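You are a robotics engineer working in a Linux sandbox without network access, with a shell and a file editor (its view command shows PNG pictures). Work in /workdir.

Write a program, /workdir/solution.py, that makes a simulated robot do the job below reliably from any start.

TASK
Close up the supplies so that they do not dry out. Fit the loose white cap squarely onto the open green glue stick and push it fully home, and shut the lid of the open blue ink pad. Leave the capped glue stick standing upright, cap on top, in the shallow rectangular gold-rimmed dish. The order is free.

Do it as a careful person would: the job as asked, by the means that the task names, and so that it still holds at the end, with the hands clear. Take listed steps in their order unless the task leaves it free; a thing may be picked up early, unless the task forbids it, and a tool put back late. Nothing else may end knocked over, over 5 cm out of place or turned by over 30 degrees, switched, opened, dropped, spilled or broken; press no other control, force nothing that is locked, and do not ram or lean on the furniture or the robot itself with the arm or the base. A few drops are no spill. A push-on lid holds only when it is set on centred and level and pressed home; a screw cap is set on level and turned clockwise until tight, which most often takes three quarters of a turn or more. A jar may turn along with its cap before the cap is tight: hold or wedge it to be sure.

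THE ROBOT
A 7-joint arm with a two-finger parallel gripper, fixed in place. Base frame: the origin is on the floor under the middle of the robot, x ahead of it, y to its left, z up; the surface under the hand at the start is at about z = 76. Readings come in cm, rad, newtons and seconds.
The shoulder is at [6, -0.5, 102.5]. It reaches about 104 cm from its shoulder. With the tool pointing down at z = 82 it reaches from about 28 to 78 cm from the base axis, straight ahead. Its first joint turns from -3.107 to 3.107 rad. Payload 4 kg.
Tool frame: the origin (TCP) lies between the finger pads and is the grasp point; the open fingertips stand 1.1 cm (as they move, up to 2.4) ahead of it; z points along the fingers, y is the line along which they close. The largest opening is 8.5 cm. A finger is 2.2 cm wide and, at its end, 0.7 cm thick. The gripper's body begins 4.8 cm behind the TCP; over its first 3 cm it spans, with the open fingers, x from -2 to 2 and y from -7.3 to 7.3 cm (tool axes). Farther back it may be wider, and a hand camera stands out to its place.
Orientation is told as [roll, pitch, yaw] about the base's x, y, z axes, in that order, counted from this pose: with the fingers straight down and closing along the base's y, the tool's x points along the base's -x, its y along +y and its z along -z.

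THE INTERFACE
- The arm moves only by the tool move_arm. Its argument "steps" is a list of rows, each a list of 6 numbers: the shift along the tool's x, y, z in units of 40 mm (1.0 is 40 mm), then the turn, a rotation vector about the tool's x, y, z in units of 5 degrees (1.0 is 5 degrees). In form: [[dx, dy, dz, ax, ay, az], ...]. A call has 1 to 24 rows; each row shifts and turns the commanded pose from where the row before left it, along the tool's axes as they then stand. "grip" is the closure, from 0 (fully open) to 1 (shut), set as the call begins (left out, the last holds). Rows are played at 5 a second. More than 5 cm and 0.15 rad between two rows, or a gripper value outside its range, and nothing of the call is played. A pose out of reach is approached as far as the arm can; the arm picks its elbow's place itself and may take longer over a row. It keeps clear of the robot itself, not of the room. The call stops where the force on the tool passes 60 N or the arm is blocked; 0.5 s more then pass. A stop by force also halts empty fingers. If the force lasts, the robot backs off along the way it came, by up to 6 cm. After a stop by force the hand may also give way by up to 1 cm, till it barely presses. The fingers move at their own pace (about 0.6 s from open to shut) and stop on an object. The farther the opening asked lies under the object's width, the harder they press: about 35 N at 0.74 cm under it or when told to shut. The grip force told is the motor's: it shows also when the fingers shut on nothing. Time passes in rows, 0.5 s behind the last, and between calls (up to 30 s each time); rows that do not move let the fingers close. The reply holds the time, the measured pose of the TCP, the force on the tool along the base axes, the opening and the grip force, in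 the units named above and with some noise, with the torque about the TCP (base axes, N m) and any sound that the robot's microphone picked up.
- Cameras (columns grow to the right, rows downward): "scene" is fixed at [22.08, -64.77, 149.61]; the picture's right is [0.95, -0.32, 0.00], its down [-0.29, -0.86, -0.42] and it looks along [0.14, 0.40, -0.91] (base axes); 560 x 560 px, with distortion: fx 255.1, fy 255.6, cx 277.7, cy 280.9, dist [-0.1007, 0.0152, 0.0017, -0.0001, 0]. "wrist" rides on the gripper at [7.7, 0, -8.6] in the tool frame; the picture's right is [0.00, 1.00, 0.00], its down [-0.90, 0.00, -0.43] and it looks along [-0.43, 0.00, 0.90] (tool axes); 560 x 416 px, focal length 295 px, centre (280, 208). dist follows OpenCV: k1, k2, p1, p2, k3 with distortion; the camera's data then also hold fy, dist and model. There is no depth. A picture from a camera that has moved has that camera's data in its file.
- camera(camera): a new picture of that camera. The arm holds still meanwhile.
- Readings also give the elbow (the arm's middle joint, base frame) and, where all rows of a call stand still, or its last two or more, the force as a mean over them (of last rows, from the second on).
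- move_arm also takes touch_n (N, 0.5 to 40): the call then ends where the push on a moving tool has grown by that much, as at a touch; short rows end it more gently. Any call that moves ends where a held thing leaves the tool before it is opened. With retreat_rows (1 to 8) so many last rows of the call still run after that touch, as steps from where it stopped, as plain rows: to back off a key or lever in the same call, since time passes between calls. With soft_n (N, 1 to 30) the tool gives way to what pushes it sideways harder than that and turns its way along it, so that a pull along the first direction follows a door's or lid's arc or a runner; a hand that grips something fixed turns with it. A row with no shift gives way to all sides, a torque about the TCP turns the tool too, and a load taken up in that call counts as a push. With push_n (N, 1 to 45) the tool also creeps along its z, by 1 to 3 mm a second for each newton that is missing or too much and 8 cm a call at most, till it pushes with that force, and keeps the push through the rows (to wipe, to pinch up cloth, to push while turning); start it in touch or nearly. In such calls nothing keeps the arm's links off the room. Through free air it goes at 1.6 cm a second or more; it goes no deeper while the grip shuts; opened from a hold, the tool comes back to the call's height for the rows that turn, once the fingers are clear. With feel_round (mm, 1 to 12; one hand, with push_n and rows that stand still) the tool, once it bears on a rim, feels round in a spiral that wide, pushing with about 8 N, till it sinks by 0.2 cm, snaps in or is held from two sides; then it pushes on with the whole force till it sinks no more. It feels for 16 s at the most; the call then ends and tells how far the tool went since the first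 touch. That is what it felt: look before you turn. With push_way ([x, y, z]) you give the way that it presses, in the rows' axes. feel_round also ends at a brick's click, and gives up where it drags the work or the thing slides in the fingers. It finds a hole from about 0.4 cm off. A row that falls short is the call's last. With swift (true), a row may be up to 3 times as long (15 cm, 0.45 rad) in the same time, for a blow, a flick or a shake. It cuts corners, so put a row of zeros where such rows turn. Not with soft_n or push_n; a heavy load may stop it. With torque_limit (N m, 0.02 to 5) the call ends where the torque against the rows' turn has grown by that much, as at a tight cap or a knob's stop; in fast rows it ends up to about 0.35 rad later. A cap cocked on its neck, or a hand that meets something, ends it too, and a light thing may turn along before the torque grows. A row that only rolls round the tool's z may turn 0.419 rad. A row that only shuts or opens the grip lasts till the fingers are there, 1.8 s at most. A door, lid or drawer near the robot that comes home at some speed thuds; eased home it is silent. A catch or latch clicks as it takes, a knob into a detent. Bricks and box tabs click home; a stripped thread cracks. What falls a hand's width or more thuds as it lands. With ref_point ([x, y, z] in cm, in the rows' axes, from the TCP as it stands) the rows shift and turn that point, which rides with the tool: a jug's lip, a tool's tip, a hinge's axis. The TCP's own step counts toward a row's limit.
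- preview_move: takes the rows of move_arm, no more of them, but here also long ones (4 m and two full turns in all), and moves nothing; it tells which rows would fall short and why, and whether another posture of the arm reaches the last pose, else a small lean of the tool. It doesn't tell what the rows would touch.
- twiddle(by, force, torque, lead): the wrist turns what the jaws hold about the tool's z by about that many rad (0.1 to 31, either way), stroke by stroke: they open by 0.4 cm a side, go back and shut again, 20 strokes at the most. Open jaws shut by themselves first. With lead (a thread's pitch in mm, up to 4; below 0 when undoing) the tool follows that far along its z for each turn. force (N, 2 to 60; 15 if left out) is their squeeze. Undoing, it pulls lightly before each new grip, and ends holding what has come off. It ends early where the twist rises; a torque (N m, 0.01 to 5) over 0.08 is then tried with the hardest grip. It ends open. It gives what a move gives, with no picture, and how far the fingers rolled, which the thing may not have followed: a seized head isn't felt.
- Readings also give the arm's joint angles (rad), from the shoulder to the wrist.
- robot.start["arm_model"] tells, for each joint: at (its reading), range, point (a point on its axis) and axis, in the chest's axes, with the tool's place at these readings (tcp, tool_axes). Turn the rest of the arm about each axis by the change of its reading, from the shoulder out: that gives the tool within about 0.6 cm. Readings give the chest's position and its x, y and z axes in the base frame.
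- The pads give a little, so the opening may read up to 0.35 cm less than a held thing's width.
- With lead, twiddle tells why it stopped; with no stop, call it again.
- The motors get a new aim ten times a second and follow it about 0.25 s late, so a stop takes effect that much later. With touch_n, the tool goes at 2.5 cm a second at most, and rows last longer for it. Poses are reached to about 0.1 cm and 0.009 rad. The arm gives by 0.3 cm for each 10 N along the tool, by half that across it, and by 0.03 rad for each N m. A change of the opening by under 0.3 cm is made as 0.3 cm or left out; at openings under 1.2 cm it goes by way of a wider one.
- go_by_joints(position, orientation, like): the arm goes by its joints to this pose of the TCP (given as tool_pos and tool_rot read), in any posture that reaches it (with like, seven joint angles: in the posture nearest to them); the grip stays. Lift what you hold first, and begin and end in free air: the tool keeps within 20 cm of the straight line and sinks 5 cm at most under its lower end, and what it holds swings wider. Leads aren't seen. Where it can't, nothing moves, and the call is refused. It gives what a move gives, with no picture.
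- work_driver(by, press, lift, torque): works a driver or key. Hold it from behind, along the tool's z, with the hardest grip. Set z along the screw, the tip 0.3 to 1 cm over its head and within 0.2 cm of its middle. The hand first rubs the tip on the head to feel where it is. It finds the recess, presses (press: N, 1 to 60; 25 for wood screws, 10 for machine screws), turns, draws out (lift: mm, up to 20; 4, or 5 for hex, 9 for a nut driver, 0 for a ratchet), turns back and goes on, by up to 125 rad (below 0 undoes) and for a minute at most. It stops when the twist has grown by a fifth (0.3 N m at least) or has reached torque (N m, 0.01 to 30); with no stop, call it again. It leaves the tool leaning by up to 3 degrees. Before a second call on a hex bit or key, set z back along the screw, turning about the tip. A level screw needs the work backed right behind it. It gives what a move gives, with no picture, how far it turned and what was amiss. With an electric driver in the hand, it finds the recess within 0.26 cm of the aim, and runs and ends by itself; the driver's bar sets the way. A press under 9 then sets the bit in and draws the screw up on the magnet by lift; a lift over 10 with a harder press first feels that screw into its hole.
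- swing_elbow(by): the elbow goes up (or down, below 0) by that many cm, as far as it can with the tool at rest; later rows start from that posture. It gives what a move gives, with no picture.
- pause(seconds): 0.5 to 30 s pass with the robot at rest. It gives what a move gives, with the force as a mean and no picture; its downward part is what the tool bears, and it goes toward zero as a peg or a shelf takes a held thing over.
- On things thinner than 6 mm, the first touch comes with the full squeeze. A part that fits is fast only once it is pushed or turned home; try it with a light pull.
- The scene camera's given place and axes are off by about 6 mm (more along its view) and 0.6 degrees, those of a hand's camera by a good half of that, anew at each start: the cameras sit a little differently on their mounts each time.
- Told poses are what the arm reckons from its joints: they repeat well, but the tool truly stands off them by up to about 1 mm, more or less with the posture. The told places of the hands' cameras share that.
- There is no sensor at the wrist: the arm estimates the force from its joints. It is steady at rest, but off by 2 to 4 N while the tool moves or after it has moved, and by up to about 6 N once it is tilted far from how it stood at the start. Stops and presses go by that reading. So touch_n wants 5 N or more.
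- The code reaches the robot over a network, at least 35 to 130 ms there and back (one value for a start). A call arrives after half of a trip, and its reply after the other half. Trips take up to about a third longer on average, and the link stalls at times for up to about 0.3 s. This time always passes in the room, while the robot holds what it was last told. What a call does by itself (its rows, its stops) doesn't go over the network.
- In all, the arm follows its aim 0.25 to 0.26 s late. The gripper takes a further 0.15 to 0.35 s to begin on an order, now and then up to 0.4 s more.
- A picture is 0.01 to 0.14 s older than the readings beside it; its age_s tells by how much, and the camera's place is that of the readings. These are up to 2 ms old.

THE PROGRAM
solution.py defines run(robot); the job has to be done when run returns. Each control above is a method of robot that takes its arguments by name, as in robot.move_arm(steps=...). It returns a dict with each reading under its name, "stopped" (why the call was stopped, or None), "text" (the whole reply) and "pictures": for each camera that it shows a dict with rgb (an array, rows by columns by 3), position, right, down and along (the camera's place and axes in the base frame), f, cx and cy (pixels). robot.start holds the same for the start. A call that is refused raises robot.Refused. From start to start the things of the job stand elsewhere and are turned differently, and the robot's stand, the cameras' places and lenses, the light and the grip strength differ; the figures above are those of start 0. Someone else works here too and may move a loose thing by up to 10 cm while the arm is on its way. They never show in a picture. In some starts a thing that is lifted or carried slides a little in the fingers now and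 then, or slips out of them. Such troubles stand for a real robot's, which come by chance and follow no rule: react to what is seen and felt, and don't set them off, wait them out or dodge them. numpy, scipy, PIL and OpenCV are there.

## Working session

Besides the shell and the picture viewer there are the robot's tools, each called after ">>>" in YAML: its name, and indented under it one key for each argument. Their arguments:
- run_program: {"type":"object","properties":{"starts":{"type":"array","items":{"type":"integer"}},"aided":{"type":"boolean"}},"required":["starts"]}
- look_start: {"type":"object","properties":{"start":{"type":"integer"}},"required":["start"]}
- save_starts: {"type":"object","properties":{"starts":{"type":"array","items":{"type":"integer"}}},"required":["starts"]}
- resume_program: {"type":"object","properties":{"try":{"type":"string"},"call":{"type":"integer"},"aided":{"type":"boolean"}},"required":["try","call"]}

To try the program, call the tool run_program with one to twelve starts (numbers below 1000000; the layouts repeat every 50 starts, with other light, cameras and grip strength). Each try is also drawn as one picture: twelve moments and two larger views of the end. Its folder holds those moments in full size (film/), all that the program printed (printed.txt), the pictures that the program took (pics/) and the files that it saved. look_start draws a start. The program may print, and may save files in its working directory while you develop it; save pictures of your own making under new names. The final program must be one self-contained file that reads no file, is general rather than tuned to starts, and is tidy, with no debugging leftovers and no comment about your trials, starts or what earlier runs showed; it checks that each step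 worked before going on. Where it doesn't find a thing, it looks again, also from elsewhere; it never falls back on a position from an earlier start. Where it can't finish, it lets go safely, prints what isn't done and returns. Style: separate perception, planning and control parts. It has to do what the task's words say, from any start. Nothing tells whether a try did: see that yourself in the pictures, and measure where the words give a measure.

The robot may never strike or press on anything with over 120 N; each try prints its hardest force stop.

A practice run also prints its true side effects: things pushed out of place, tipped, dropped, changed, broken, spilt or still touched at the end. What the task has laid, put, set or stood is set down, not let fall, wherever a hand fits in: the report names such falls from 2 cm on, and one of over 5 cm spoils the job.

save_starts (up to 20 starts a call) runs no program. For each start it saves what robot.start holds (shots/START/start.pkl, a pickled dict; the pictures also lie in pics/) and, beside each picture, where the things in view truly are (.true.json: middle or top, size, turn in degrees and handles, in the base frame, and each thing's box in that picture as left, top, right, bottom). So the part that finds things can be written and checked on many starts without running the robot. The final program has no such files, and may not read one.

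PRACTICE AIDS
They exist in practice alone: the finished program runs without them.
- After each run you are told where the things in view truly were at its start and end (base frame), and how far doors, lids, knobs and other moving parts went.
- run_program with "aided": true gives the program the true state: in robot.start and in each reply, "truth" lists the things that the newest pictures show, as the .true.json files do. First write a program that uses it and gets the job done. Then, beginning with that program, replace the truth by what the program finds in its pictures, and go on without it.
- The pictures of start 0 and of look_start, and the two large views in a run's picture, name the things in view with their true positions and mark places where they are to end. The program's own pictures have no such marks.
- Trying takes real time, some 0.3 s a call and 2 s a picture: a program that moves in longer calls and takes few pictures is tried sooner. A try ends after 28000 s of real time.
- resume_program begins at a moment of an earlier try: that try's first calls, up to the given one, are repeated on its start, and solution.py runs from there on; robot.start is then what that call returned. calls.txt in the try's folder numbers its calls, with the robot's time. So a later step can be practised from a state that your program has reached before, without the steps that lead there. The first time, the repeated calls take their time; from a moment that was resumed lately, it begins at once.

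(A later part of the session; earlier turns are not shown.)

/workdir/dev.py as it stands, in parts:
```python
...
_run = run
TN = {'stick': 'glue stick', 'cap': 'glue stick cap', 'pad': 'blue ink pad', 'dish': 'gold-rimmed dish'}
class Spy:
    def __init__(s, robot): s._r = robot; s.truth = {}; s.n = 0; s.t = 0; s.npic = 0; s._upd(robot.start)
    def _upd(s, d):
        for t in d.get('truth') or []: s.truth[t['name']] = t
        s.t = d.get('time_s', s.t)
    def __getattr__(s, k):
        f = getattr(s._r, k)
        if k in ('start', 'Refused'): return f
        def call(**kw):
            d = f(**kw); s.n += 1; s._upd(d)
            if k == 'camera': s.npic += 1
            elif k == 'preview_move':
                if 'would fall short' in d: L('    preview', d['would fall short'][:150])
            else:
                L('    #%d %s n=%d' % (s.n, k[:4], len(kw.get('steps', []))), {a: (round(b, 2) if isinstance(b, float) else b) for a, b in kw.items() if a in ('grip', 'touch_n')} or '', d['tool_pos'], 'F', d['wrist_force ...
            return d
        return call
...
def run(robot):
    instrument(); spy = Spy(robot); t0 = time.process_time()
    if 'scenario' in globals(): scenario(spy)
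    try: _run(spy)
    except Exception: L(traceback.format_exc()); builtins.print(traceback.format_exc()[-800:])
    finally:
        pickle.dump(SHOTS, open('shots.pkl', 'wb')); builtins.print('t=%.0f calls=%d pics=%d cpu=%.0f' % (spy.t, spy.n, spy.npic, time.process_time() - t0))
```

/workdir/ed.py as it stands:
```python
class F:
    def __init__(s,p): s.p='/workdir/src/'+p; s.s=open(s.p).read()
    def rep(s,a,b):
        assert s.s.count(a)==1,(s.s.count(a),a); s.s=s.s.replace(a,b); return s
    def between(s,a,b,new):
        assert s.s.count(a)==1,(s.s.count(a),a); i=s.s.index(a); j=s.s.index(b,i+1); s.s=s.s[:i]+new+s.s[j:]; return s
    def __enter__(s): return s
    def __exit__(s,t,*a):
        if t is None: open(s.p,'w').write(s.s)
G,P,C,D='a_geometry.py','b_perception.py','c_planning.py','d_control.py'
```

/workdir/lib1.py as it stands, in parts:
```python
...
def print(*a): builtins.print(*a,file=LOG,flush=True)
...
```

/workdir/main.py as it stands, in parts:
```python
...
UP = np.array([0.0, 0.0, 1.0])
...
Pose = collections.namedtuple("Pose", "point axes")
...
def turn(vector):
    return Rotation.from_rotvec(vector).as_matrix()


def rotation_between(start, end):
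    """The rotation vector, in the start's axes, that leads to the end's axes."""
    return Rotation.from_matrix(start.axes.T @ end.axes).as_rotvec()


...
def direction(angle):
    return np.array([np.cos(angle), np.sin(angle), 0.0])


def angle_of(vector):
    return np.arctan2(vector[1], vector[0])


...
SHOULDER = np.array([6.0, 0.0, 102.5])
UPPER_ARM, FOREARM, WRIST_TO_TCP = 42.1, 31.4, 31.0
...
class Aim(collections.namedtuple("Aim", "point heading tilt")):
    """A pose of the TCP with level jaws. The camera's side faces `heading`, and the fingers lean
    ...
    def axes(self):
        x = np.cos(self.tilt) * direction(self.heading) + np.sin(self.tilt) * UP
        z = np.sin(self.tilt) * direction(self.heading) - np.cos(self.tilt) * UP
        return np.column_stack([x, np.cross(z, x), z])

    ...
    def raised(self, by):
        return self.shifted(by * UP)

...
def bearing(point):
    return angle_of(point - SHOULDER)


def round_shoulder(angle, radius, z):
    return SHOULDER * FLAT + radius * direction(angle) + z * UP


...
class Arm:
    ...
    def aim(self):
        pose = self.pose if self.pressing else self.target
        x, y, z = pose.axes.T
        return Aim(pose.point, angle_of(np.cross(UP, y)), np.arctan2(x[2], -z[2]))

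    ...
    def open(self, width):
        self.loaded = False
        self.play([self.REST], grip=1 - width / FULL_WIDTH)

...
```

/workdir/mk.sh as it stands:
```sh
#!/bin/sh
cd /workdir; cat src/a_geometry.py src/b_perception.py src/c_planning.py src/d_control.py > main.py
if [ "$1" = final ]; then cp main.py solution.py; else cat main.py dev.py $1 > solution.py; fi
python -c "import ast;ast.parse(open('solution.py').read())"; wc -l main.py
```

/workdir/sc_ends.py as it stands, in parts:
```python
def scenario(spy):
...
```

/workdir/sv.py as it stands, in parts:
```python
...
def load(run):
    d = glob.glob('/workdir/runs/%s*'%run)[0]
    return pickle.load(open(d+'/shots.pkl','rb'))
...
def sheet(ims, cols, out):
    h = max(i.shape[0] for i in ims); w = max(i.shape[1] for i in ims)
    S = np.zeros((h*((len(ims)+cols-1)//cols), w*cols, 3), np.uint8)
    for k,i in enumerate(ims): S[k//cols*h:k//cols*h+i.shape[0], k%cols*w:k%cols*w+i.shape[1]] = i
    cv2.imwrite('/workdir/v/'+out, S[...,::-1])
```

```bash
cd /workdir; python - <<'EOF'
s=open('dev.py').read()
s=s.replace("""    if 'scenario' in globals(): scenario(spy)
    try: _run(spy)
""","""    try:
        if 'scenario' in globals(): scenario(spy)
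        _run(spy)
""").replace("traceback.format_exc()[-800:]","traceback.format_exc()[-200:]")
s=s.replace("d['stopped'] or '', d.get('heard') or '')","(d['stopped'] or '')[:60], d.get('heard') or '', {a: str(b)[:200] for a, b in d.items() if a not in KNOWN} or '')")
s=s.replace("class Spy:","KNOWN = {'stopped','text','pictures','truth','time_s','tool_pos','tool_rot','wrist_force','moment','width','finger_force','joint angles','elbow','chest position','chest axes','mean force','heard'}\nclass Spy:")
open('dev.py','w').write(s)
EOF
for s in 47 9 144; do grep "^    [#p]" runs/017_start$s/log.txt | tail -n 7 | cut -c1-250; echo; done
```

```text
    #58 move n=7  [52.01, -27.95, 83.75] F [0.4, 0.2, -2.9] w 5.62 0.0 q [-0.8, 1.4, -1.2, 0.6, -2.2, -2.0, 2.8] t 131.0  
    #61 move n=3 {'grip': 0.4} [52.2, -28.05, 85.93] F [0.9, 0.2, -0.9] w 5.14 0.2 q [-0.8, 1.3, -1.2, 0.7, -2.2, -2.0, 2.7] t 132.4  
    #63 move n=4  [50.67, -27.16, 82.33] F [0.5, -0.7, 0.0] w 5.14 0.0 q [-0.9, 1.3, -1.2, 0.9, -2.2, -1.9, 2.6] t 133.9  
    preview row 4, 5, 6, 7, 8, 9, 10, 11, 12 (row 4: joint 6, 7 at its end (1 is at the shoulder); short by 0.6 cm and 0.367 rad; another posture of the arm reach
    preview row 4, 5, 6, 7, 8 (row 4: joint 6, 7 at its end (1 is at the shoulder); short by 0.1 cm and 0.052 rad; another posture of the arm reaches the last pos
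    #67 move n=17 {'grip': 0.4} [43.18, -22.6, 89.08] F [-0.5, -0.9, 1.7] w 5.14 0.0 q [-1.4, 1.0, -1.5, 2.5, -1.0, -1.2, 1.2] t 137.7  
    #68 move n=9 {'touch_n': 12.0} [43.23, -22.62, 88.76] F [0.2, -1.4, 1.6] w 5.14 0.0 q [-1.4, 1.0, -1.5, 2.5, -1.0, -1.2, 1.2] t 138.5  

    #38 move n=4  [60.94, 17.85, 82.88] F [0.7, 0.6, -0.7] w 5.12 0.1 q [-0.1, 1.0, -0.8, 1.3, 0.7, 1.1, 0.9] t 101.7  
    #41 move n=16 {'grip': 0.4} [55.67, 16.14, 88.96] F [0.7, 0.4, -2.3] w 5.12 0.0 q [0.3, 0.4, 0.0, 2.1, 0.4, -0.0, -0.4] t 105.9  
    #42 move n=6 {'touch_n': 12.0} [55.68, 16.15, 85.19] F [2.1, -1.5, -1.7] w 5.12 0.0 q [0.4, 0.5, 0.1, 2.2, 0.4, -0.2, -0.4] t 108.4  
    #44 move n=4  [57.9, 16.86, 81.91] F [0.9, -1.1, -1.8] w 5.12 0.1 q [0.4, 0.6, 0.2, 2.1, 0.3, -0.2, -0.4] t 110.0  
    #46 move n=9 {'grip': 0.4} [53.55, 15.45, 89.02] F [2.3, -0.4, -2.0] w 5.12 0.0 q [0.2, 0.6, -0.1, 2.5, -0.0, -1.0, 0.1] t 112.9  
    #47 move n=9 {'touch_n': 12.0} [53.29, 15.36, 82.16] F [3.1, -0.2, -0.7] w 5.12 0.1 q [-0.2, 1.0, -0.6, 2.5, -0.2, -1.3, 0.6] t 116.7  
    #48 move n=3 {'touch_n': 12.0} [53.27, 15.31, 82.11] F [1.6, -0.5, -2.6] w 5.12 0.0 q [-0.3, 1.2, -0.9, 2.5, -0.3, -1.5, 0.9] t 118.0  

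    #32 move n=4  [35.2, -27.55, 82.96] F [2.0, 2.4, 0.1] w 5.13 0.1 q [-0.4, 0.6, 0.5, 2.0, -0.4, 0.7, 0.4] t 94.5  
    #35 move n=16 {'grip': 0.4} [35.21, -27.61, 89.1] F [0.4, 1.8, -0.8] w 5.13 0.0 q [-0.6, 0.4, 0.2, 1.9, -0.1, 0.8, 1.4] t 98.5  
    #36 move n=5 {'touch_n': 12.0} [35.18, -27.56, 86.99] F [1.1, 1.7, 0.5] w 5.13 0.0 q [-0.6, 0.4, 0.2, 1.9, -0.1, 0.8, 1.4] t 100.3  
    #38 move n=4  [35.14, -27.56, 82.95] F [1.6, 3.2, 0.8] w 5.13 0.2 q [-0.6, 0.5, 0.2, 2.0, -0.2, 0.7, 1.4] t 101.8  
    preview row 5, 6, 7 (row 5: joint 4 at its end (1 is at the shoulder); short by 0.8 cm and 0.209 rad; no clear posture reaches the last pose from here; it doe
    #41 move n=20 {'grip': 0.4} [31.48, -24.08, 89.11] F [2.0, 0.3, 0.5] w 5.13 0.1 q [-1.6, 0.3, -0.4, 2.5, -1.7, 0.4, 2.6] t 105.7  
    #42 move n=9 {'touch_n': 12.0} [31.1, -24.13, 88.31] F [2.2, -0.4, -0.7] w 5.13 0.0 q [-2.0, 0.4, -1.0, 2.5, -2.2, 0.1, 3.1] t 107.0  
```

```bash
cd /workdir; for d in runs/015_* runs/016_*; do echo $d $(grep "grip': 0.8" $d/log.txt | sed -n 2p | sed 's/.*} \(\[[^]]*\]\).* q \(\[[^]]*\]\).*/\1 \2/') $(grep "grip': 0.61" $d/log.txt | sed -n 2p | sed 's/.* q \(\[[^]]*\]\).*/\1/'); done; grep "note cap" runs/017_start144/log.txt | cut -c1-150; ls runs/017_start144/pics | head -30 | tr '\n' ' '
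```

```text
runs/015_start0 [64.83, -24.4, 81.63] [-1.0, 1.2, -0.8, 2.1, 2.9, 1.1, -2.3] [-1.4, 1.3, -0.4, 0.9, 2.1, 0.2, -1.8]
runs/015_start3 [44.74, -16.05, 81.65] [1.1, 1.4, 1.2, 2.4, 1.0, -0.2, -2.6] [-0.9, 1.5, 1.3, 0.9, 0.9, -0.6, -2.1]
runs/016_start10 [30.34, 14.06, 81.72] [1.9, 1.0, 0.5, 2.4, 1.0, 0.6, -3.1] [-0.6, 1.2, -0.3, 1.1, 2.6, 0.2, -2.4]
runs/016_start20 [48.65, -34.77, 81.69] [0.4, 1.3, 1.1, 2.2, 0.1, -0.4, -1.4] [-1.1, 1.3, 0.5, 0.9, 1.1, -0.3, -1.5]
runs/016_start21 [58.36, -44.55, 81.67] [-1.5, 1.3, -1.1, 1.9, 2.8, 0.6, -1.7] [-1.4, 1.5, -0.5, 0.5, 1.4, 0.2, -0.9]
runs/016_start40 [28.59, -25.59, 81.67] [0.5, 1.0, 0.7, 2.3, 0.9, 0.5, -2.8] [0.6, 1.2, 0.9, 2.3, 0.5, 0.3, -2.3]
runs/016_start41
runs/016_start49 [61.16, -25.86, 81.7] [0.1, 1.1, 0.8, 2.2, 0.3, -1.1, -0.8] [0.1, 1.1, 0.8, 2.2, 0.3, -1.1, -0.8]
  note cap cap q0.67 mid [ 24.21 -21.17  77.29] ax [-0.  1.  0.] TRUE [61.0, 18.0, 77.3] tilt 0
  note cap cap q0.45 mid [ 35.18 -27.51  77.29] ax [ 1.   -0.01  0.  ] TRUE [61.0, 18.0, 77.3] tilt 0
000_scene.json 000_scene.png 000_wrist.json 000_wrist.png 005_wrist.json 005_wrist.png 008_wrist.json 008_wrist.png 010_wrist.json 010_wrist.png 013_wrist.json 013_wrist.png 017_wrist.json 017_wrist.png 020_wrist.json 020_wrist.png 031_wrist.json 031_wrist.png 035_wrist.json 035_wrist.png 040_wrist.json 040_wrist.png 042_wrist.json 042_wrist.png 047_wrist.json 047_wrist.png 049_wrist.json 049_wrist.png 
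```

```bash
cd /workdir; cat > x.py <<'EOF'
from sv import *
import json
ims=[]
for n in (5,8,10,31):
    f='runs/017_start144/pics/%03d_wrist'%n; j=json.load(open(f+'.json')); im=cv2.imread(f+'.png')[...,::-1].copy()
    c=Pose(np.array(j['position']),np.column_stack([j['right'],j['down'],j['along']]))
    for p in ([24.2,-21.2,77.3],[35.2,-27.5,77.3],[61,18,77.3]):
        l=(np.array(p)-c.point)@c.axes; px=np.array([j['cx'],j['cy']])+j['f']*l[:2]/l[2]
        cv2.circle(im,tuple(np.int32(px).tolist()),20,(255,0,0),1)
    ims.append(im)
sheet(ims,2,'a.png')
EOF
python x.py
```

```text
(no output)
```

View /workdir/v/a.png

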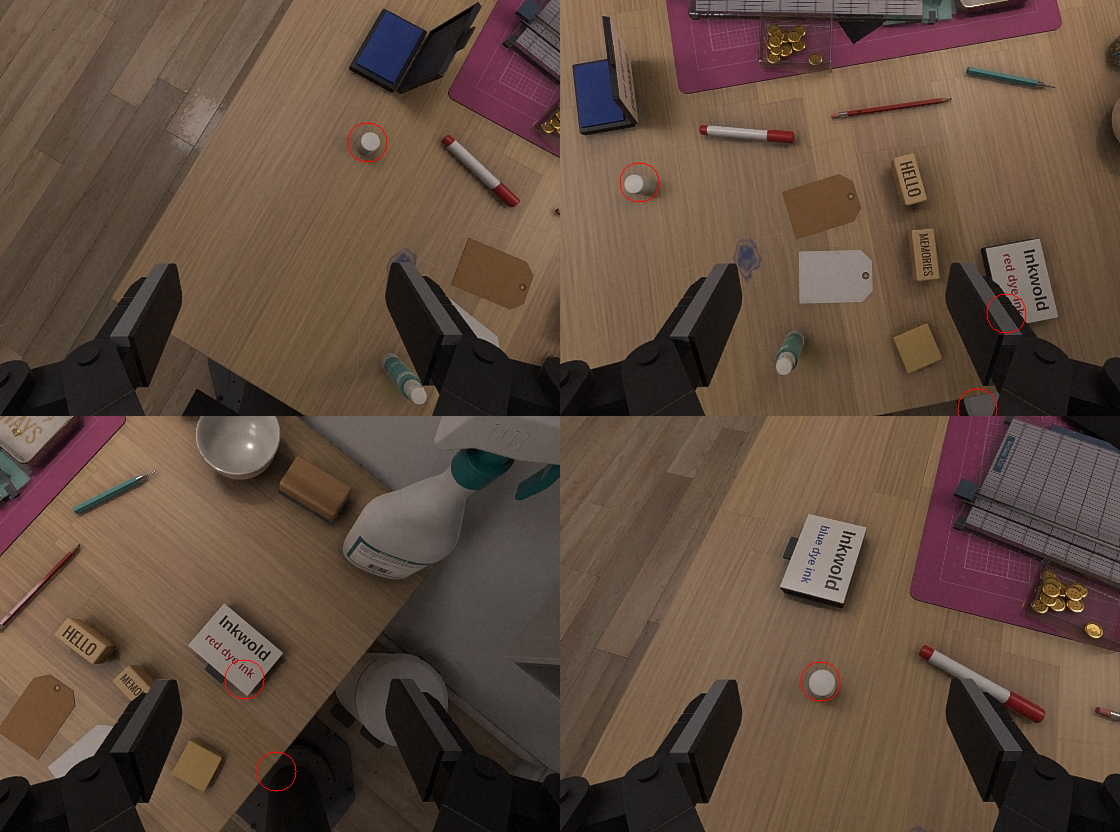

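```bash
cd /workdir; python - <<'EOF'
from ed import *
with F(C) as f:
    f.between('def reachable(aim)','def hand_boxes','''def posture(aim):
    """The joint angles for an aim, with the elbow up and the wrist least twisted; None if the aim
    is out of reach or leaves a joint near its end."""
    _, across, fingers = aim.axes.T
    wrist = aim.point - WRIST_TO_TCP * fingers - SHOULDER
    span, out = np.linalg.norm(wrist), np.hypot(*wrist[:2])
    if not 26.0 < span < 72.3 or out < 15.0:
        return None
    rise = np.arctan2(wrist[2], out) + np.arccos(
        (UPPER_ARM ** 2 + span ** 2 - FOREARM ** 2) / (2 * UPPER_ARM * span))
    upper = np.cos(rise) * direction(angle_of(wrist)) + np.sin(rise) * UP
    fore = (wrist - UPPER_ARM * upper) / FOREARM
    left = direction(angle_of(wrist) + np.pi / 2)
    under = np.cross(left, fore)
    roll = np.arctan(fingers @ left / (fingers @ under + 1e-9))
    bend = np.arctan2(fingers @ (np.cos(roll) * under + np.sin(roll) * left), fingers @ fore)
    untwisted = np.sin(roll) * under - np.cos(roll) * left
    twist = np.arctan2(np.cross(across, untwisted) @ fingers, across @ untwisted)
    if abs(bend) > 1.95 or abs(twist) > 2.85:
        return None
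    return [angle_of(wrist), np.pi / 2 - rise, 0.0, np.arccos(upper @ fore), -roll, bend, twist]


def reachable(aim):
    return posture(aim) is not None


def within_reach(aim):
    """An aim, drawn toward or away from the shoulder as far as is needed to bring it in reach."""
    outward = direction(bearing(aim.point))
    shifted = (aim.shifted(by * outward) for by in sorted(range(-24, 25), key=abs))
    return next(filter(reachable, shifted), aim)


def aloft(aim, height):
    return within_reach(aim.raised(max(height - aim.point[2], 0.0)))


''')
EOF
./mk.sh; cat > x.py <<'EOF'
from sv import *
np.set_printoptions(suppress=True,precision=2)
st=pickle.load(open('shots/0/start.pkl','rb')); M=st['arm_model']; print(M.keys() if isinstance(M,dict) else type(M))
J=M['joints']; ch=np.array(st['chest position'])
def fk(q):
    p=np.array(M['tcp'],float); R=np.array(M['tool_axes'],float).T
    for j,a in list(zip(J,q))[::-1]:
        T=turn(np.array(j['axis'])/np.linalg.norm(j['axis'])*(a-j['at'])); p=j['point']+T@(p-j['point']); R=T@R
    return Pose(p+ch,R)
rng=np.random.default_rng(0)
for k in range(14):
    b=rng.uniform(-1,.6); a=Aim(round_shoulder(b,rng.uniform(35,75),rng.uniform(80,100)),b+rng.uniform(-2.5,2.5),rng.uniform(-.5,1.1)); q=posture(a)
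    if q: P=fk(q); print(np.array(q),np.linalg.norm(P.point-a.point).round(2),np.linalg.norm(rotation_between(P,a)).round(3))
EOF
python x.py
```

```text
1381 main.py
dict_keys(['at', 'range', 'point', 'axis', 'slides', 'tcp', 'tool_axes'])Traceback (most recent call last):
  File "/workdir/x.py", line 4, in <module>
    J=M['joints']; ch=np.array(st['chest position'])
      ~^^^^^^^^^^
KeyError: 'joints'
```

```bash
cd /workdir && ls && wc -l src/*.py && cat mk.sh && cat src/a_geometry.py
```

```text
ana0.py
ba.py
cal.pkl
col.py
crop.py
dev.py
ds.py
e1.py
ed.py
fing.py
fing2.py
fing3.py
hand.pkl
lg.sh
lib0.py
lib1.py
m2.py
main.py
mk.sh
mkhand.py
mont.py
mounts.pkl
o1.txt
o2.txt
p0.py
p1.py
p2.py
p3.py
pics
runs
sc_ends.py
sc_lib.py
scen.py
shots
show.py
solution.py
src
start0
summ.py
sv.py
t1.py
t2.py
t3.py
t4.py
t5.py
t6.py
t7.py
th.py
v
x.py
  147 src/a_geometry.py
  369 src/b_perception.py
  308 src/c_planning.py
  557 src/d_control.py
 1381 total
#!/bin/sh
cd /workdir; cat src/a_geometry.py src/b_perception.py src/c_planning.py src/d_control.py > main.py
if [ "$1" = final ]; then cp main.py solution.py; else cat main.py dev.py $1 > solution.py; fi
python -c "import ast;ast.parse(open('solution.py').read())"; wc -l main.py
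"""Shut the ink pad, cap the glue stick and stand it in the dish.

Lengths are in cm, angles in rad and forces in N. The file has five parts: geometry, the shapes
of the things, perception (all by the wrist camera), planning, and control.
"""
import collections
import itertools

import cv2
import numpy as np
from scipy.optimize import least_squares
from scipy.spatial.transform import Rotation

# ------------------------------------------------------------------------------------------------
# Geometry
# ------------------------------------------------------------------------------------------------

UP = np.array([0.0, 0.0, 1.0])
FLAT = np.array([1.0, 1.0, 0.0])
DEG = np.pi / 180
TABLE_Z = 76.0

Pose = collections.namedtuple("Pose", "point axes")
Part = collections.namedtuple("Part", "points colour")  # a convex body; a shape is a list of parts


def turn(vector):
    return Rotation.from_rotvec(vector).as_matrix()


def rotation_between(start, end):
    """The rotation vector, in the start's axes, that leads to the end's axes."""
    return Rotation.from_matrix(start.axes.T @ end.axes).as_rotvec()


def compose(outer, inner):
    return Pose(outer.point + outer.axes @ inner.point, outer.axes @ inner.axes)


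def inverse(pose):
    return Pose(-pose.axes.T @ pose.point, pose.axes.T)


def direction(angle):
    return np.array([np.cos(angle), np.sin(angle), 0.0])


def angle_of(vector):
    return np.arctan2(vector[1], vector[0])


def wrap(angle):
    return (angle + np.pi) % (2 * np.pi) - np.pi


def apart(first, second):
    """The distance as seen from above."""
    return np.linalg.norm((first - second)[..., :2], axis=-1)


def ramp(value, low, high):
    return np.clip((value - low) / (high - low), 0.0, 1.0)


def grid(*ranges):
    return np.array(list(itertools.product(*ranges)), float)


def oblong(length, width, corner):
    """Points round a rectangle with rounded corners that is centred on the origin."""
    angles = np.linspace(0.0, np.pi / 2, 9)
    quarter = np.column_stack([length / 2 - corner * (1 - np.cos(angles)),
                               width / 2 - corner * (1 - np.sin(angles))])
    return np.vstack([quarter * signs for signs in ((1, 1), (-1, 1), (-1, -1), (1, -1))])


def prism(outline, low, high, colour=None):
    return Part(np.array([[x, y, z] for z in (low, high) for x, y in outline]), colour)


def rod(radius, low, high, colour=None):
    return prism(oblong(2 * radius, 2 * radius, radius), low, high, colour)


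def block(xs, ys, zs, colour=None):
    return Part(grid(xs, ys, zs), colour)


def moved(shape, pose):
    return [Part(pose.point + part.points @ pose.axes.T, part.colour) for part in shape]


def corners(shape):
    return np.vstack([part.points for part in shape])


def middle(shape, pose):
    points = corners(shape)
    return pose.point + pose.axes @ (points.min(axis=0) + points.max(axis=0)) / 2


# ------------------------------------------------------------------------------------------------
# Shapes. A thing's origin is the middle of its underside as it stands, with z upward.
# ------------------------------------------------------------------------------------------------

CAP_LENGTH = 2.7
CAP_SEAT = 6.65  # height of the cap's mouth on the stick when it is home
GLUE_TOP = 8.3
CAP = [Part(corners([rod(1.29, 0.0, 2.48), rod(1.09, 2.48, CAP_LENGTH)]), "white")]
BARREL = [rod(1.22, 0.0, 0.95, "white"), rod(1.25, 0.95, CAP_SEAT, "green")]
OPEN_STICK = BARREL + [rod(1.03, CAP_SEAT, 7.7, "white"), rod(0.9, 7.7, GLUE_TOP, "white")]
CAPPED_STICK = BARREL + moved(CAP, Pose(CAP_SEAT * UP, np.eye(3)))

# The pad's hinge runs along its x, and the lid comes down toward its +y.
HINGE = np.array([0.0, -3.8, 1.0])
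LID_ANGLE = 110 * DEG
LID_THICKNESS = 0.85
LID = [block((-5.2, 5.2), (0.1, 7.5), (0.0, LID_THICKNESS), "black")]
OPEN_PAD = [block((-5.0, 5.0), (-3.5, 3.5), (0.0, 1.0), "black"),
            block((-4.5, 4.5), (-3.0, 3.0), (1.2, 1.3), "blue"),
            *moved(LID, Pose(HINGE, turn([LID_ANGLE, 0.0, 0.0])))]
SHUT_PAD = [block((-5.15, 5.15), (-3.7, 3.7), (1.8, 1.85), "white")]

DISH = [prism(oblong(15.7, 11.1, 1.9), 1.9, 2.0, "white")]
DISH_FLOOR = 0.6
DISH_ROOM = np.array([5.8, 3.5])  # how far from the dish's middle the stick stands flat


def finger_reach(width):
    """How far the fingertips stand ahead of the TCP; they swing forward as they close."""
    return 1.1 + 0.95 * (np.sqrt(5.7 ** 2 - (width / 2 - 0.52) ** 2) - 4.3)


def hand_shape(width):
    """The gripper in the tool frame: exact finger pads, and rough colourless hulls of the rest."""
    tip, gap = finger_reach(width), width / 2
    pad = [(x, y, tip - 3.68 + max(z, 0.0))
           for x, z in oblong(2.2, 7.36, 0.5) for y in (gap, gap + 0.65)]
    back = [(1.1, gap + 0.75, tip - 0.4), (0.6, gap + 1.5, tip - 0.6), (1.9, gap + 1.9, tip - 4.2),
            (-1.2, gap + 0.2, tip - 3.68), (-1.2, gap, tip - 5.0), (1.9, gap + 1.0, tip - 6.0)]
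    links = [(x, y, z) for x in (-2.0, 2.0) for y, z in
             ((gap + 0.5, tip - 4.2), (gap + 3.3, tip - 5.0), (0.9, -7.0), (7.5, -7.0))]
    fingers = [Part(np.array(points) * [1, side, 1], colour) for side in (-1, 1)
               for points, colour in ((pad, "black"), (back, None), (links, None))]
    return fingers + [block((-2.2, 2.2), (-4.5, 4.5), (-8.0, -5.4))]
```

```bash
cd /workdir && cat src/b_perception.py
```

```text
# ------------------------------------------------------------------------------------------------
# Perception
# ------------------------------------------------------------------------------------------------

Model = collections.namedtuple("Model", "shape key rests")  # key: the colour that marks it out


class Thing(collections.namedtuple("Thing", "shape pose quality")):
    """A shape as it was seen. The quality runs from 0 to 1."""

    @property
    def middle(self):
        return middle(self.shape, self.pose)

    @property
    def axis(self):
        return self.pose.axes[:, 2]

    @property
    def upright(self):
        return self.axis[2] > 0.9

    @property
    def parts(self):
        return moved(self.shape, self.pose)


def rests(count, lean=0.0, height=0.0, span=2 * np.pi):
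    """Ways in which a shape may rest on a level surface, spread over its turns about z."""
    return [Pose(height * UP, turn(yaw * UP) @ turn([0.0, lean, 0.0]))
            for yaw in np.arange(count) * span / count]


MODELS = {
    "stick": [Model(shape, "green", ways) for shape in (OPEN_STICK, CAPPED_STICK)
              for ways in (rests(1), rests(20, np.pi / 2, 1.27))],
    "cap": [Model(CAP, "white", ways) for ways in (rests(1), rests(6, np.pi / 2, 1.29, np.pi))],
    "pad": [Model(OPEN_PAD, "blue", rests(16))],
    "dish": [Model(DISH, "white", rests(10, span=np.pi))],
}
LEAST_QUALITY = {"stick": 0.36, "cap": 0.45, "pad": 0.33, "dish": 0.47}


def smoothed(picture, blur):
    return cv2.GaussianBlur(picture["rgb"].astype(np.float32), (0, 0), blur) + 4


def chroma(image):
    return np.log(image[..., 0] / image[..., 1]), np.log(image[..., 2] / image[..., 1])


def wood_colour(pictures):
    """The table's colour as this camera renders it; the floor is wooden too, but darker."""
    pixels = np.vstack([smoothed(picture, 2.0)[::4, ::4].reshape(-1, 3) for picture in pictures])
    red, blue = chroma(pixels)
    wood = pixels[(red > 0.0) & (red < 0.5) & (blue > -0.7) & (blue < -0.12)]
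    return np.median(wood[wood[:, 1] > 0.85 * np.percentile(wood[:, 1], 80)], axis=0)


def colour_maps(image):
    """How much each pixel is of each colour, for an image that is divided by the wood's colour."""
    red, blue = chroma(image)
    light = np.log(image.mean(axis=2))
    pale = 3.09 * blue - 2.28 * red  # 0 on wood and 1 on white
    green = -0.805 * red - 0.594 * blue  # across that line
    return {
        "white": ramp(pale, 0.15, 0.45) * ramp(pale, 2.0, 1.5) * ramp(abs(green), 0.14, 0.07)
        * ramp(light, -0.9, -0.55),
        "green": ramp(red, -0.10, -0.22) * ramp(green, 0.05, 0.13) * ramp(light, -1.4, -1.1),
        "blue": ramp(blue, 0.5, 0.7) * ramp(red, -0.15, -0.3),
        "black": ramp(light, -0.55, -0.85) * ramp(blue, 0.7, 0.5),
        "wood": ramp(np.hypot(red, blue), 0.13, 0.08) * ramp(light, -0.8, -0.6),
    }


def sample(image, pixels, method=cv2.INTER_LINEAR):
    """The image's values at a list or a table of pixels; zero outside it."""
    table = np.float32(pixels if pixels.ndim == 3 else pixels[None])
    values = cv2.remap(image, table[..., 0], table[..., 1], method)
    return values if pixels.ndim == 3 else values[0]


class View:
    """A picture with its camera's pose. What the parts in `cover` hide is left out."""

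    def __init__(self, picture, camera, wood, cover=()):
        self.camera = camera
        self.focal = picture["f"]
        self.centre = np.array([picture["cx"], picture["cy"]]) - 0.5
        image = np.float32(smoothed(picture, 0.7) / wood)
        self.size = image.shape[:2]
        self.visible = np.float32(self.paint(cover)[0] < 0)
        self.colours = {name: share * self.visible for name, share in colour_maps(image).items()}
        self.pyramids = {name: [share] for name, share in self.colours.items()}
        for levels in self.pyramids.values():
            for _ in range(3):
                levels.append(cv2.pyrDown(levels[-1]))
        red, green, blue = cv2.split(image)
        self.tones = cv2.merge([(red + green + blue) / 3, 2 * (red - green), 2 * (blue - green)])

    def project(self, points):
        local = (points - self.camera.point) @ self.camera.axes
        return self.centre + self.focal * local[..., :2] / np.maximum(local[..., 2:], 0.5)

    def on_level(self, pixels, z):
        """Where the rays of these pixels come down to the height z."""
        axes, origin = self.camera.axes, self.camera.point
        rays = (pixels - self.centre) / self.focal @ axes[:, :2].T + axes[:, 2]
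        return origin + rays * (z - origin[2]) / np.minimum(rays[..., 2:], -0.05)

    def share(self, colour, points):
        """How much of a colour the picture shows at these points."""
        return sample(self.colours[colour], self.project(points)).mean()

    def paint(self, parts, origin=(0, 0), size=None, scale=1):
        """The number of the part that each pixel would show (else -1), and each part's outline."""
        owner = np.full(size or self.size, -1, np.int16)
        outlines = {}
        distances = [np.linalg.norm(part.points.mean(axis=0) - self.camera.point) for part in parts]
        for index in np.argsort(distances)[::-1]:
            pixels = self.project(parts[index].points) / scale - origin
            outlines[index] = cv2.convexHull(np.float32(pixels), returnPoints=False).ravel()
            polygon = np.int32(np.round(16 * pixels[outlines[index]]))
            cv2.fillConvexPoly(owner, polygon, int(index), shift=4)
        return owner, outlines


def outline_points(view, parts):
    """Points on the visible outlines of the coloured parts, and their normals in the picture."""
    owner, outlines = view.paint(parts)
    colourless = [index for index, part in enumerate(parts) if part.colour is None]
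    points, normals = [], []
    for index in set(outlines) - set(colourless):
        ring = parts[index].points[outlines[index]]
        sides = np.linalg.norm(view.project(np.roll(ring, -1, axis=0)) - view.project(ring), axis=1)
        starts, length = np.cumsum(sides) - sides, max(sides.sum(), 4.0)
        marks = np.arange(0.0, length, max(2.0, length / 120))
        before, here, after = (
            np.column_stack([np.interp(marks + shift, starts, axis, period=length)
                             for axis in ring.T]) for shift in (-0.7, 0.0, 0.7))
        pixels = view.project(here)
        outward = (view.project(after) - view.project(before))[:, ::-1] * [1, -1]
        outward /= np.linalg.norm(outward, axis=1, keepdims=True) + 1e-9
        inner, outer = (sample(owner + 1, pixels + shift * outward, cv2.INTER_NEAREST) - 1
                        for shift in (-1, 2))
        seen = ((inner == index) & ~np.isin(outer, colourless)
                & (sample(view.visible, pixels + 2 * outward) > 0.99))
        points.append(here[seen])
        normals.append(outward[seen])
    return np.vstack(points), np.vstack(normals)


def nearest_edges(view, pixels, normals, reach):
    """How far along each normal the clearest edge lies, and how clear it is (0 to 1)."""
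    offsets = np.arange(-reach - 0.75, reach + 0.76, 0.25)
    across = pixels[:, None] + offsets[:, None] * normals[:, None]
    along = (normals[:, ::-1] * [1, -1])[:, None]
    profile = sum(sample(view.tones, across + shift * along) for shift in (-1.5, 0.0, 1.5)) / 3
    steps = np.linalg.norm(profile[:, 6:] - profile[:, :-6], axis=2)
    offsets = offsets[3:-3]
    best = np.argmax(steps * (1 - 0.3 * (offsets / reach) ** 2), axis=1)
    strength = steps[np.arange(len(best)), best] * (abs(offsets[best]) < reach)
    return offsets[best], ramp(strength, 0.04, 0.16)


def refine(view, shape, pose, spread, frame=np.eye(3), reaches=(5, 3, 2, 2)):
    """Draw a shape's outline onto the picture's edges, which are sought within `reaches` pixels.

    `spread` tells how unsure the pose is along and about the axes of `frame`; 0 holds it fixed.
    The result's quality is the share of the outline that lies on an edge.
    """
    free = np.flatnonzero(spread)

    def posed(values):
        change = np.zeros(6)
        change[free] = values * np.asarray(spread)[free]
        return Pose(pose.point + frame @ change[:3], turn(frame @ change[3:]) @ pose.axes)

    def misses(values):
        trial = posed(values)
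        return np.sum((view.project(trial.point + local @ trial.axes.T) - edges) * normals, axis=1)

    def cost(values):
        gaps = misses(values) / (0.3 * reach)
        return np.append(np.sign(gaps) * np.sqrt(weights * np.log1p(gaps ** 2)), 1.5 * values)

    best = np.zeros(len(free))
    for reach in reaches:
        now = posed(best)
        points, normals = outline_points(view, moved(shape, now))
        if len(points) < 10:
            return Thing(shape, now, 0.0)
        offsets, weights = nearest_edges(view, view.project(points), normals, reach)
        edges = view.project(points) + offsets[:, None] * normals
        local = (points - now.point) @ now.axes
        best = least_squares(cost, best, max_nfev=12).x
    return Thing(shape, posed(best), np.mean(weights * (abs(misses(best)) < 1.0)))


def match_colours(view, model, pose, leeway):
    """Slide a shape over its level, by up to `leeway`, to where the picture's colours fit best."""
    parts, centre = moved(model.shape, pose), middle(model.shape, pose)
    pixels = view.project(corners(parts))
    level = int(np.log2(np.clip(np.ptp(pixels, axis=0).min() / 20, 1, 8)))
    scale = 2 ** level
    extent = np.ptp(pixels, axis=0) / scale
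    if extent.max() > 200:
        return Thing(model.shape, pose, 0.0)
    window = int(np.ceil(leeway * view.focal / np.linalg.norm(centre - view.camera.point) / scale))
    rim = int(max(2, round(0.12 * extent.min())))
    origin = np.floor(pixels.min(axis=0) / scale).astype(int) - rim - 1
    size = np.ceil(extent).astype(int) + 2 * rim + 3
    owner, _ = view.paint(parts, origin, tuple(size[::-1]), scale)
    cut = np.float32([[1, 0, window - origin[0]], [0, 1, window - origin[1]]])
    colours = {part.colour for part in parts}
    scores = 0.0
    for colour in colours:
        inside = np.float32([part.colour == colour for part in parts] + [False])[owner]
        kernel = inside / max(inside.sum(), 40)
        if colour == model.key:
            brush = cv2.getStructuringElement(cv2.MORPH_ELLIPSE, (2 * rim + 1, 2 * rim + 1))
            around = cv2.dilate(inside, brush) - inside
            kernel = 2 * (kernel - around / max(around.sum(), 40))
        patch = cv2.warpAffine(view.pyramids[colour][level], cut, tuple(size + 2 * window))
        scores = scores + cv2.matchTemplate(patch, kernel, cv2.TM_CCORR) / (len(colours) + 1)
    _, score, _, place = cv2.minMaxLoc(scores)
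    found = view.on_level(view.project(centre) + (np.array(place) - window) * scale, centre[2])
    return Thing(model.shape, Pose(pose.point + found - centre, pose.axes), score)


def fit(view, model, pose, leeway):
    """Fit a model near a pose, first by its colours and then by its edges."""
    spread = [1.0, 1.0, 0.0, 0.0, 0.0, 0.2 if len(model.rests) > 1 else 0.0]
    rough = match_colours(view, model, pose, leeway)
    fine = refine(view, model.shape, rough.pose, spread, reaches=(8, 5, 3, 2, 2))
    return fine._replace(quality=fine.quality * match_colours(view, model, fine.pose, 0.05).quality)


def best_of(things):
    return max(things, key=lambda thing: thing.quality, default=None)


def search(view, model, floor, near, radius):
    """The likeliest few places of a model that rests on the level `floor`, within a circle."""
    extent = np.ptp(corners(model.shape), axis=0).max()
    cell = max(2.5, extent / 3)
    marked = np.argwhere(cv2.blur(view.colours[model.key], (5, 5))[::2, ::2] > 0.5)[:, ::-1] * 2.0
    spots = view.on_level(marked, floor + middle(model.shape, model.rests[0])[2])
    spots = spots[apart(spots, near) < radius]
    guesses = []
    for spot in np.unique(np.round(spots[:, :2] / cell), axis=0) * cell:
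        poses = [Pose(np.append(spot - middle(model.shape, rest)[:2], floor) + rest.point, rest.axes)
                 for rest in model.rests]
        guesses.append(best_of(match_colours(view, model, pose, 0.7 * cell) for pose in poses))
    found = []
    for guess in sorted(guesses, key=lambda guess: -guess.quality):
        distinct = all(apart(guess.middle, other.middle) > extent / 2 for other in found)
        if guess.quality > 0.25 and distinct and len(found) < 4:
            found.append(fit(view, model, guess.pose, 1.0))
    return found


def model_of(name, thing):
    """The model for the state in which a thing was seen."""
    return next(model for model in MODELS[name] if model.shape is thing.shape
                and abs(model.rests[0].axes[2, 2] - abs(thing.axis[2])) < 0.7)


def overlaps(view, thing, other):
    """Whether the middle of a thing lies within another thing's outline in the picture."""
    owner, _ = view.paint(other.parts)
    return sample(owner + 1, view.project(thing.middle[None]), cv2.INTER_NEAREST)[0] > 0


def find_mount(pictures, told, wood, width):
    """The camera's true pose in the tool frame, from where the finger pads show; else None."""
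    spread = [0.4, 0.4, 0.6, 0.001, 0.001, 0.005]
    hand = best_of(
        refine(view, hand_shape(width), Pose(depth * told.axes[:, 2], np.eye(3)), spread,
               told.axes, (24, 12, 6, 3, 2, 2))
        for view in (View(picture, told, wood) for picture in pictures)
        for depth in (0.0, -0.7, 0.7))
    return compose(inverse(hand.pose), told) if hand.quality > 0.7 else None


def fit_in_hand(view, tool, held):
    """A held thing as it now sits in the tool frame: it may have slid down or swung in the pads."""
    across = tool.axes[:, 1]
    pads = Pose(tool.point + 0.8 * tool.axes[:, 2],
                np.column_stack([np.cross(across, UP), across, UP]))
    inner = compose(inverse(pads), compose(tool, held.pose))
    shape = moved(held.shape, inner)
    swing = 0.01 if held.shape is CAP else 0.08  # the cap is too short to show a small swing
    fits = [refine(view, shape, Pose(pads.point - drop * UP, turn(lean * across) @ pads.axes),
                   [0.08, 0.05, 0.4, 0.0, swing, 0.0], pads.axes, (9, 5, 2, 2))
            for drop, lean in grid(np.arange(0.0, 2.1, 0.5), (0.0, -1.5 * swing, 1.5 * swing))]
    slid = best_of(thing for thing in fits if thing.pose.point[2] < pads.point[2] + 0.4)
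    same = refine(view, shape, pads, [0.04, 0.05, 0.04, 0.0, 0.008, 0.0], pads.axes, (2, 2))
    if slid and slid.quality > max(0.4, same.quality + 0.12):
        return Thing(held.shape, compose(inverse(tool), compose(slid.pose, inner)), slid.quality)
    return held._replace(quality=same.quality)


def stick_hangs_from(view, cap, stood):
    """Whether the stick shows under a lifted cap rather than at the pose where it stood."""
    spread, reaches = [0.12, 0.12, 0.0, 0.0, 0.0, 0.0], (3, 2, 2)
    foot = compose(cap, Pose(-CAP_SEAT * UP, np.eye(3)))
    return (refine(view, BARREL, foot, spread, reaches=reaches).quality
            > max(0.3, refine(view, BARREL, stood, spread, reaches=reaches).quality))


def shut_pad(view, pad):
    """The pad if its lid's label lies flat over the base and no ink shows, else None."""
    top = fit(view, Model(SHUT_PAD, "white", rests(2)), pad.pose, 1.5)
    ink = top.pose.point + grid(np.linspace(-4, 4, 9), np.linspace(-3, 3, 7), [1.3]) @ top.pose.axes.T
    return top if view.share("white", ink) > 0.5 and view.share("blue", ink) < 0.2 else None


def places_in_dish(view, dish):
    """Places on the dish's floor, those first that are near its middle and clear of trinkets."""
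    xs, ys = np.meshgrid(np.arange(-64, 65) / 10, np.arange(-42, 43) / 10)
    floor = dish.pose.point + np.dstack([xs, ys, np.full(xs.shape, DISH_FLOOR)]) @ dish.pose.axes.T
    light = sample(view.tones, view.project(floor))[..., 0] + 0.01
    plain = cv2.resize(cv2.medianBlur(light[::4, ::4].copy(), 5), light.shape[::-1])
    marks = np.minimum(4 * abs(light / plain - 1), 1.5) ** 2
    cost = cv2.GaussianBlur(marks, (0, 0), 14) + 0.003 * (xs ** 2 + 2 * ys ** 2)
    inner = (abs(xs) < DISH_ROOM[0] - 1.5) & (abs(ys) < DISH_ROOM[1] - 1.4)
    places = []
    for place in floor[inner][np.argsort(cost[inner])]:
        if all(apart(place, other) > 1.5 for other in places):
            places.append(place)
    return places


def in_dish(point, dish):
    return np.all(abs((point - dish.pose.point) @ dish.pose.axes)[:2] < DISH_ROOM + 0.6)


class TableMap:
    """Where the table was bare when it was last seen."""
    CELL = 0.5
    CORNER = np.array([-30.0, -100.0])

    def __init__(self):
        xs, ys = np.meshgrid(np.arange(260), np.arange(400))
        self.points = np.dstack([self.CORNER + self.CELL * np.dstack([xs, ys]),
                                 np.full(xs.shape, TABLE_Z)])
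        self.bare = np.zeros(xs.shape, np.float32)

    def update(self, view):
        pixels = view.project(self.points)
        seen = (sample(view.visible, pixels) > 0.99) & (apart(self.points, view.camera.point) < 35)
        self.bare[seen] = sample(view.colours["wood"], pixels)[seen]

    def clutter(self, points):
        """The share of these points that are not over bare table."""
        return 1 - sample(self.bare, (points[:, :2] - self.CORNER) / self.CELL).mean()

    def free_places(self, anchors):
        """Bare places and the room round each. Lying between the anchors, they are on the table."""
        room = self.CELL * cv2.distanceTransform(
            np.uint8(cv2.medianBlur(self.bare, 3) > 0.5), cv2.DIST_L2, 3)
        between = np.zeros(room.shape, np.uint8)
        cells = np.int32((np.array(anchors)[:, :2] - self.CORNER) / self.CELL)
        cv2.fillConvexPoly(between, cv2.convexHull(cells), 1)
        free = ((between > 0) & (room > 2.5))[::4, ::4]
        return self.points[::4, ::4][free], room[::4, ::4][free]
```

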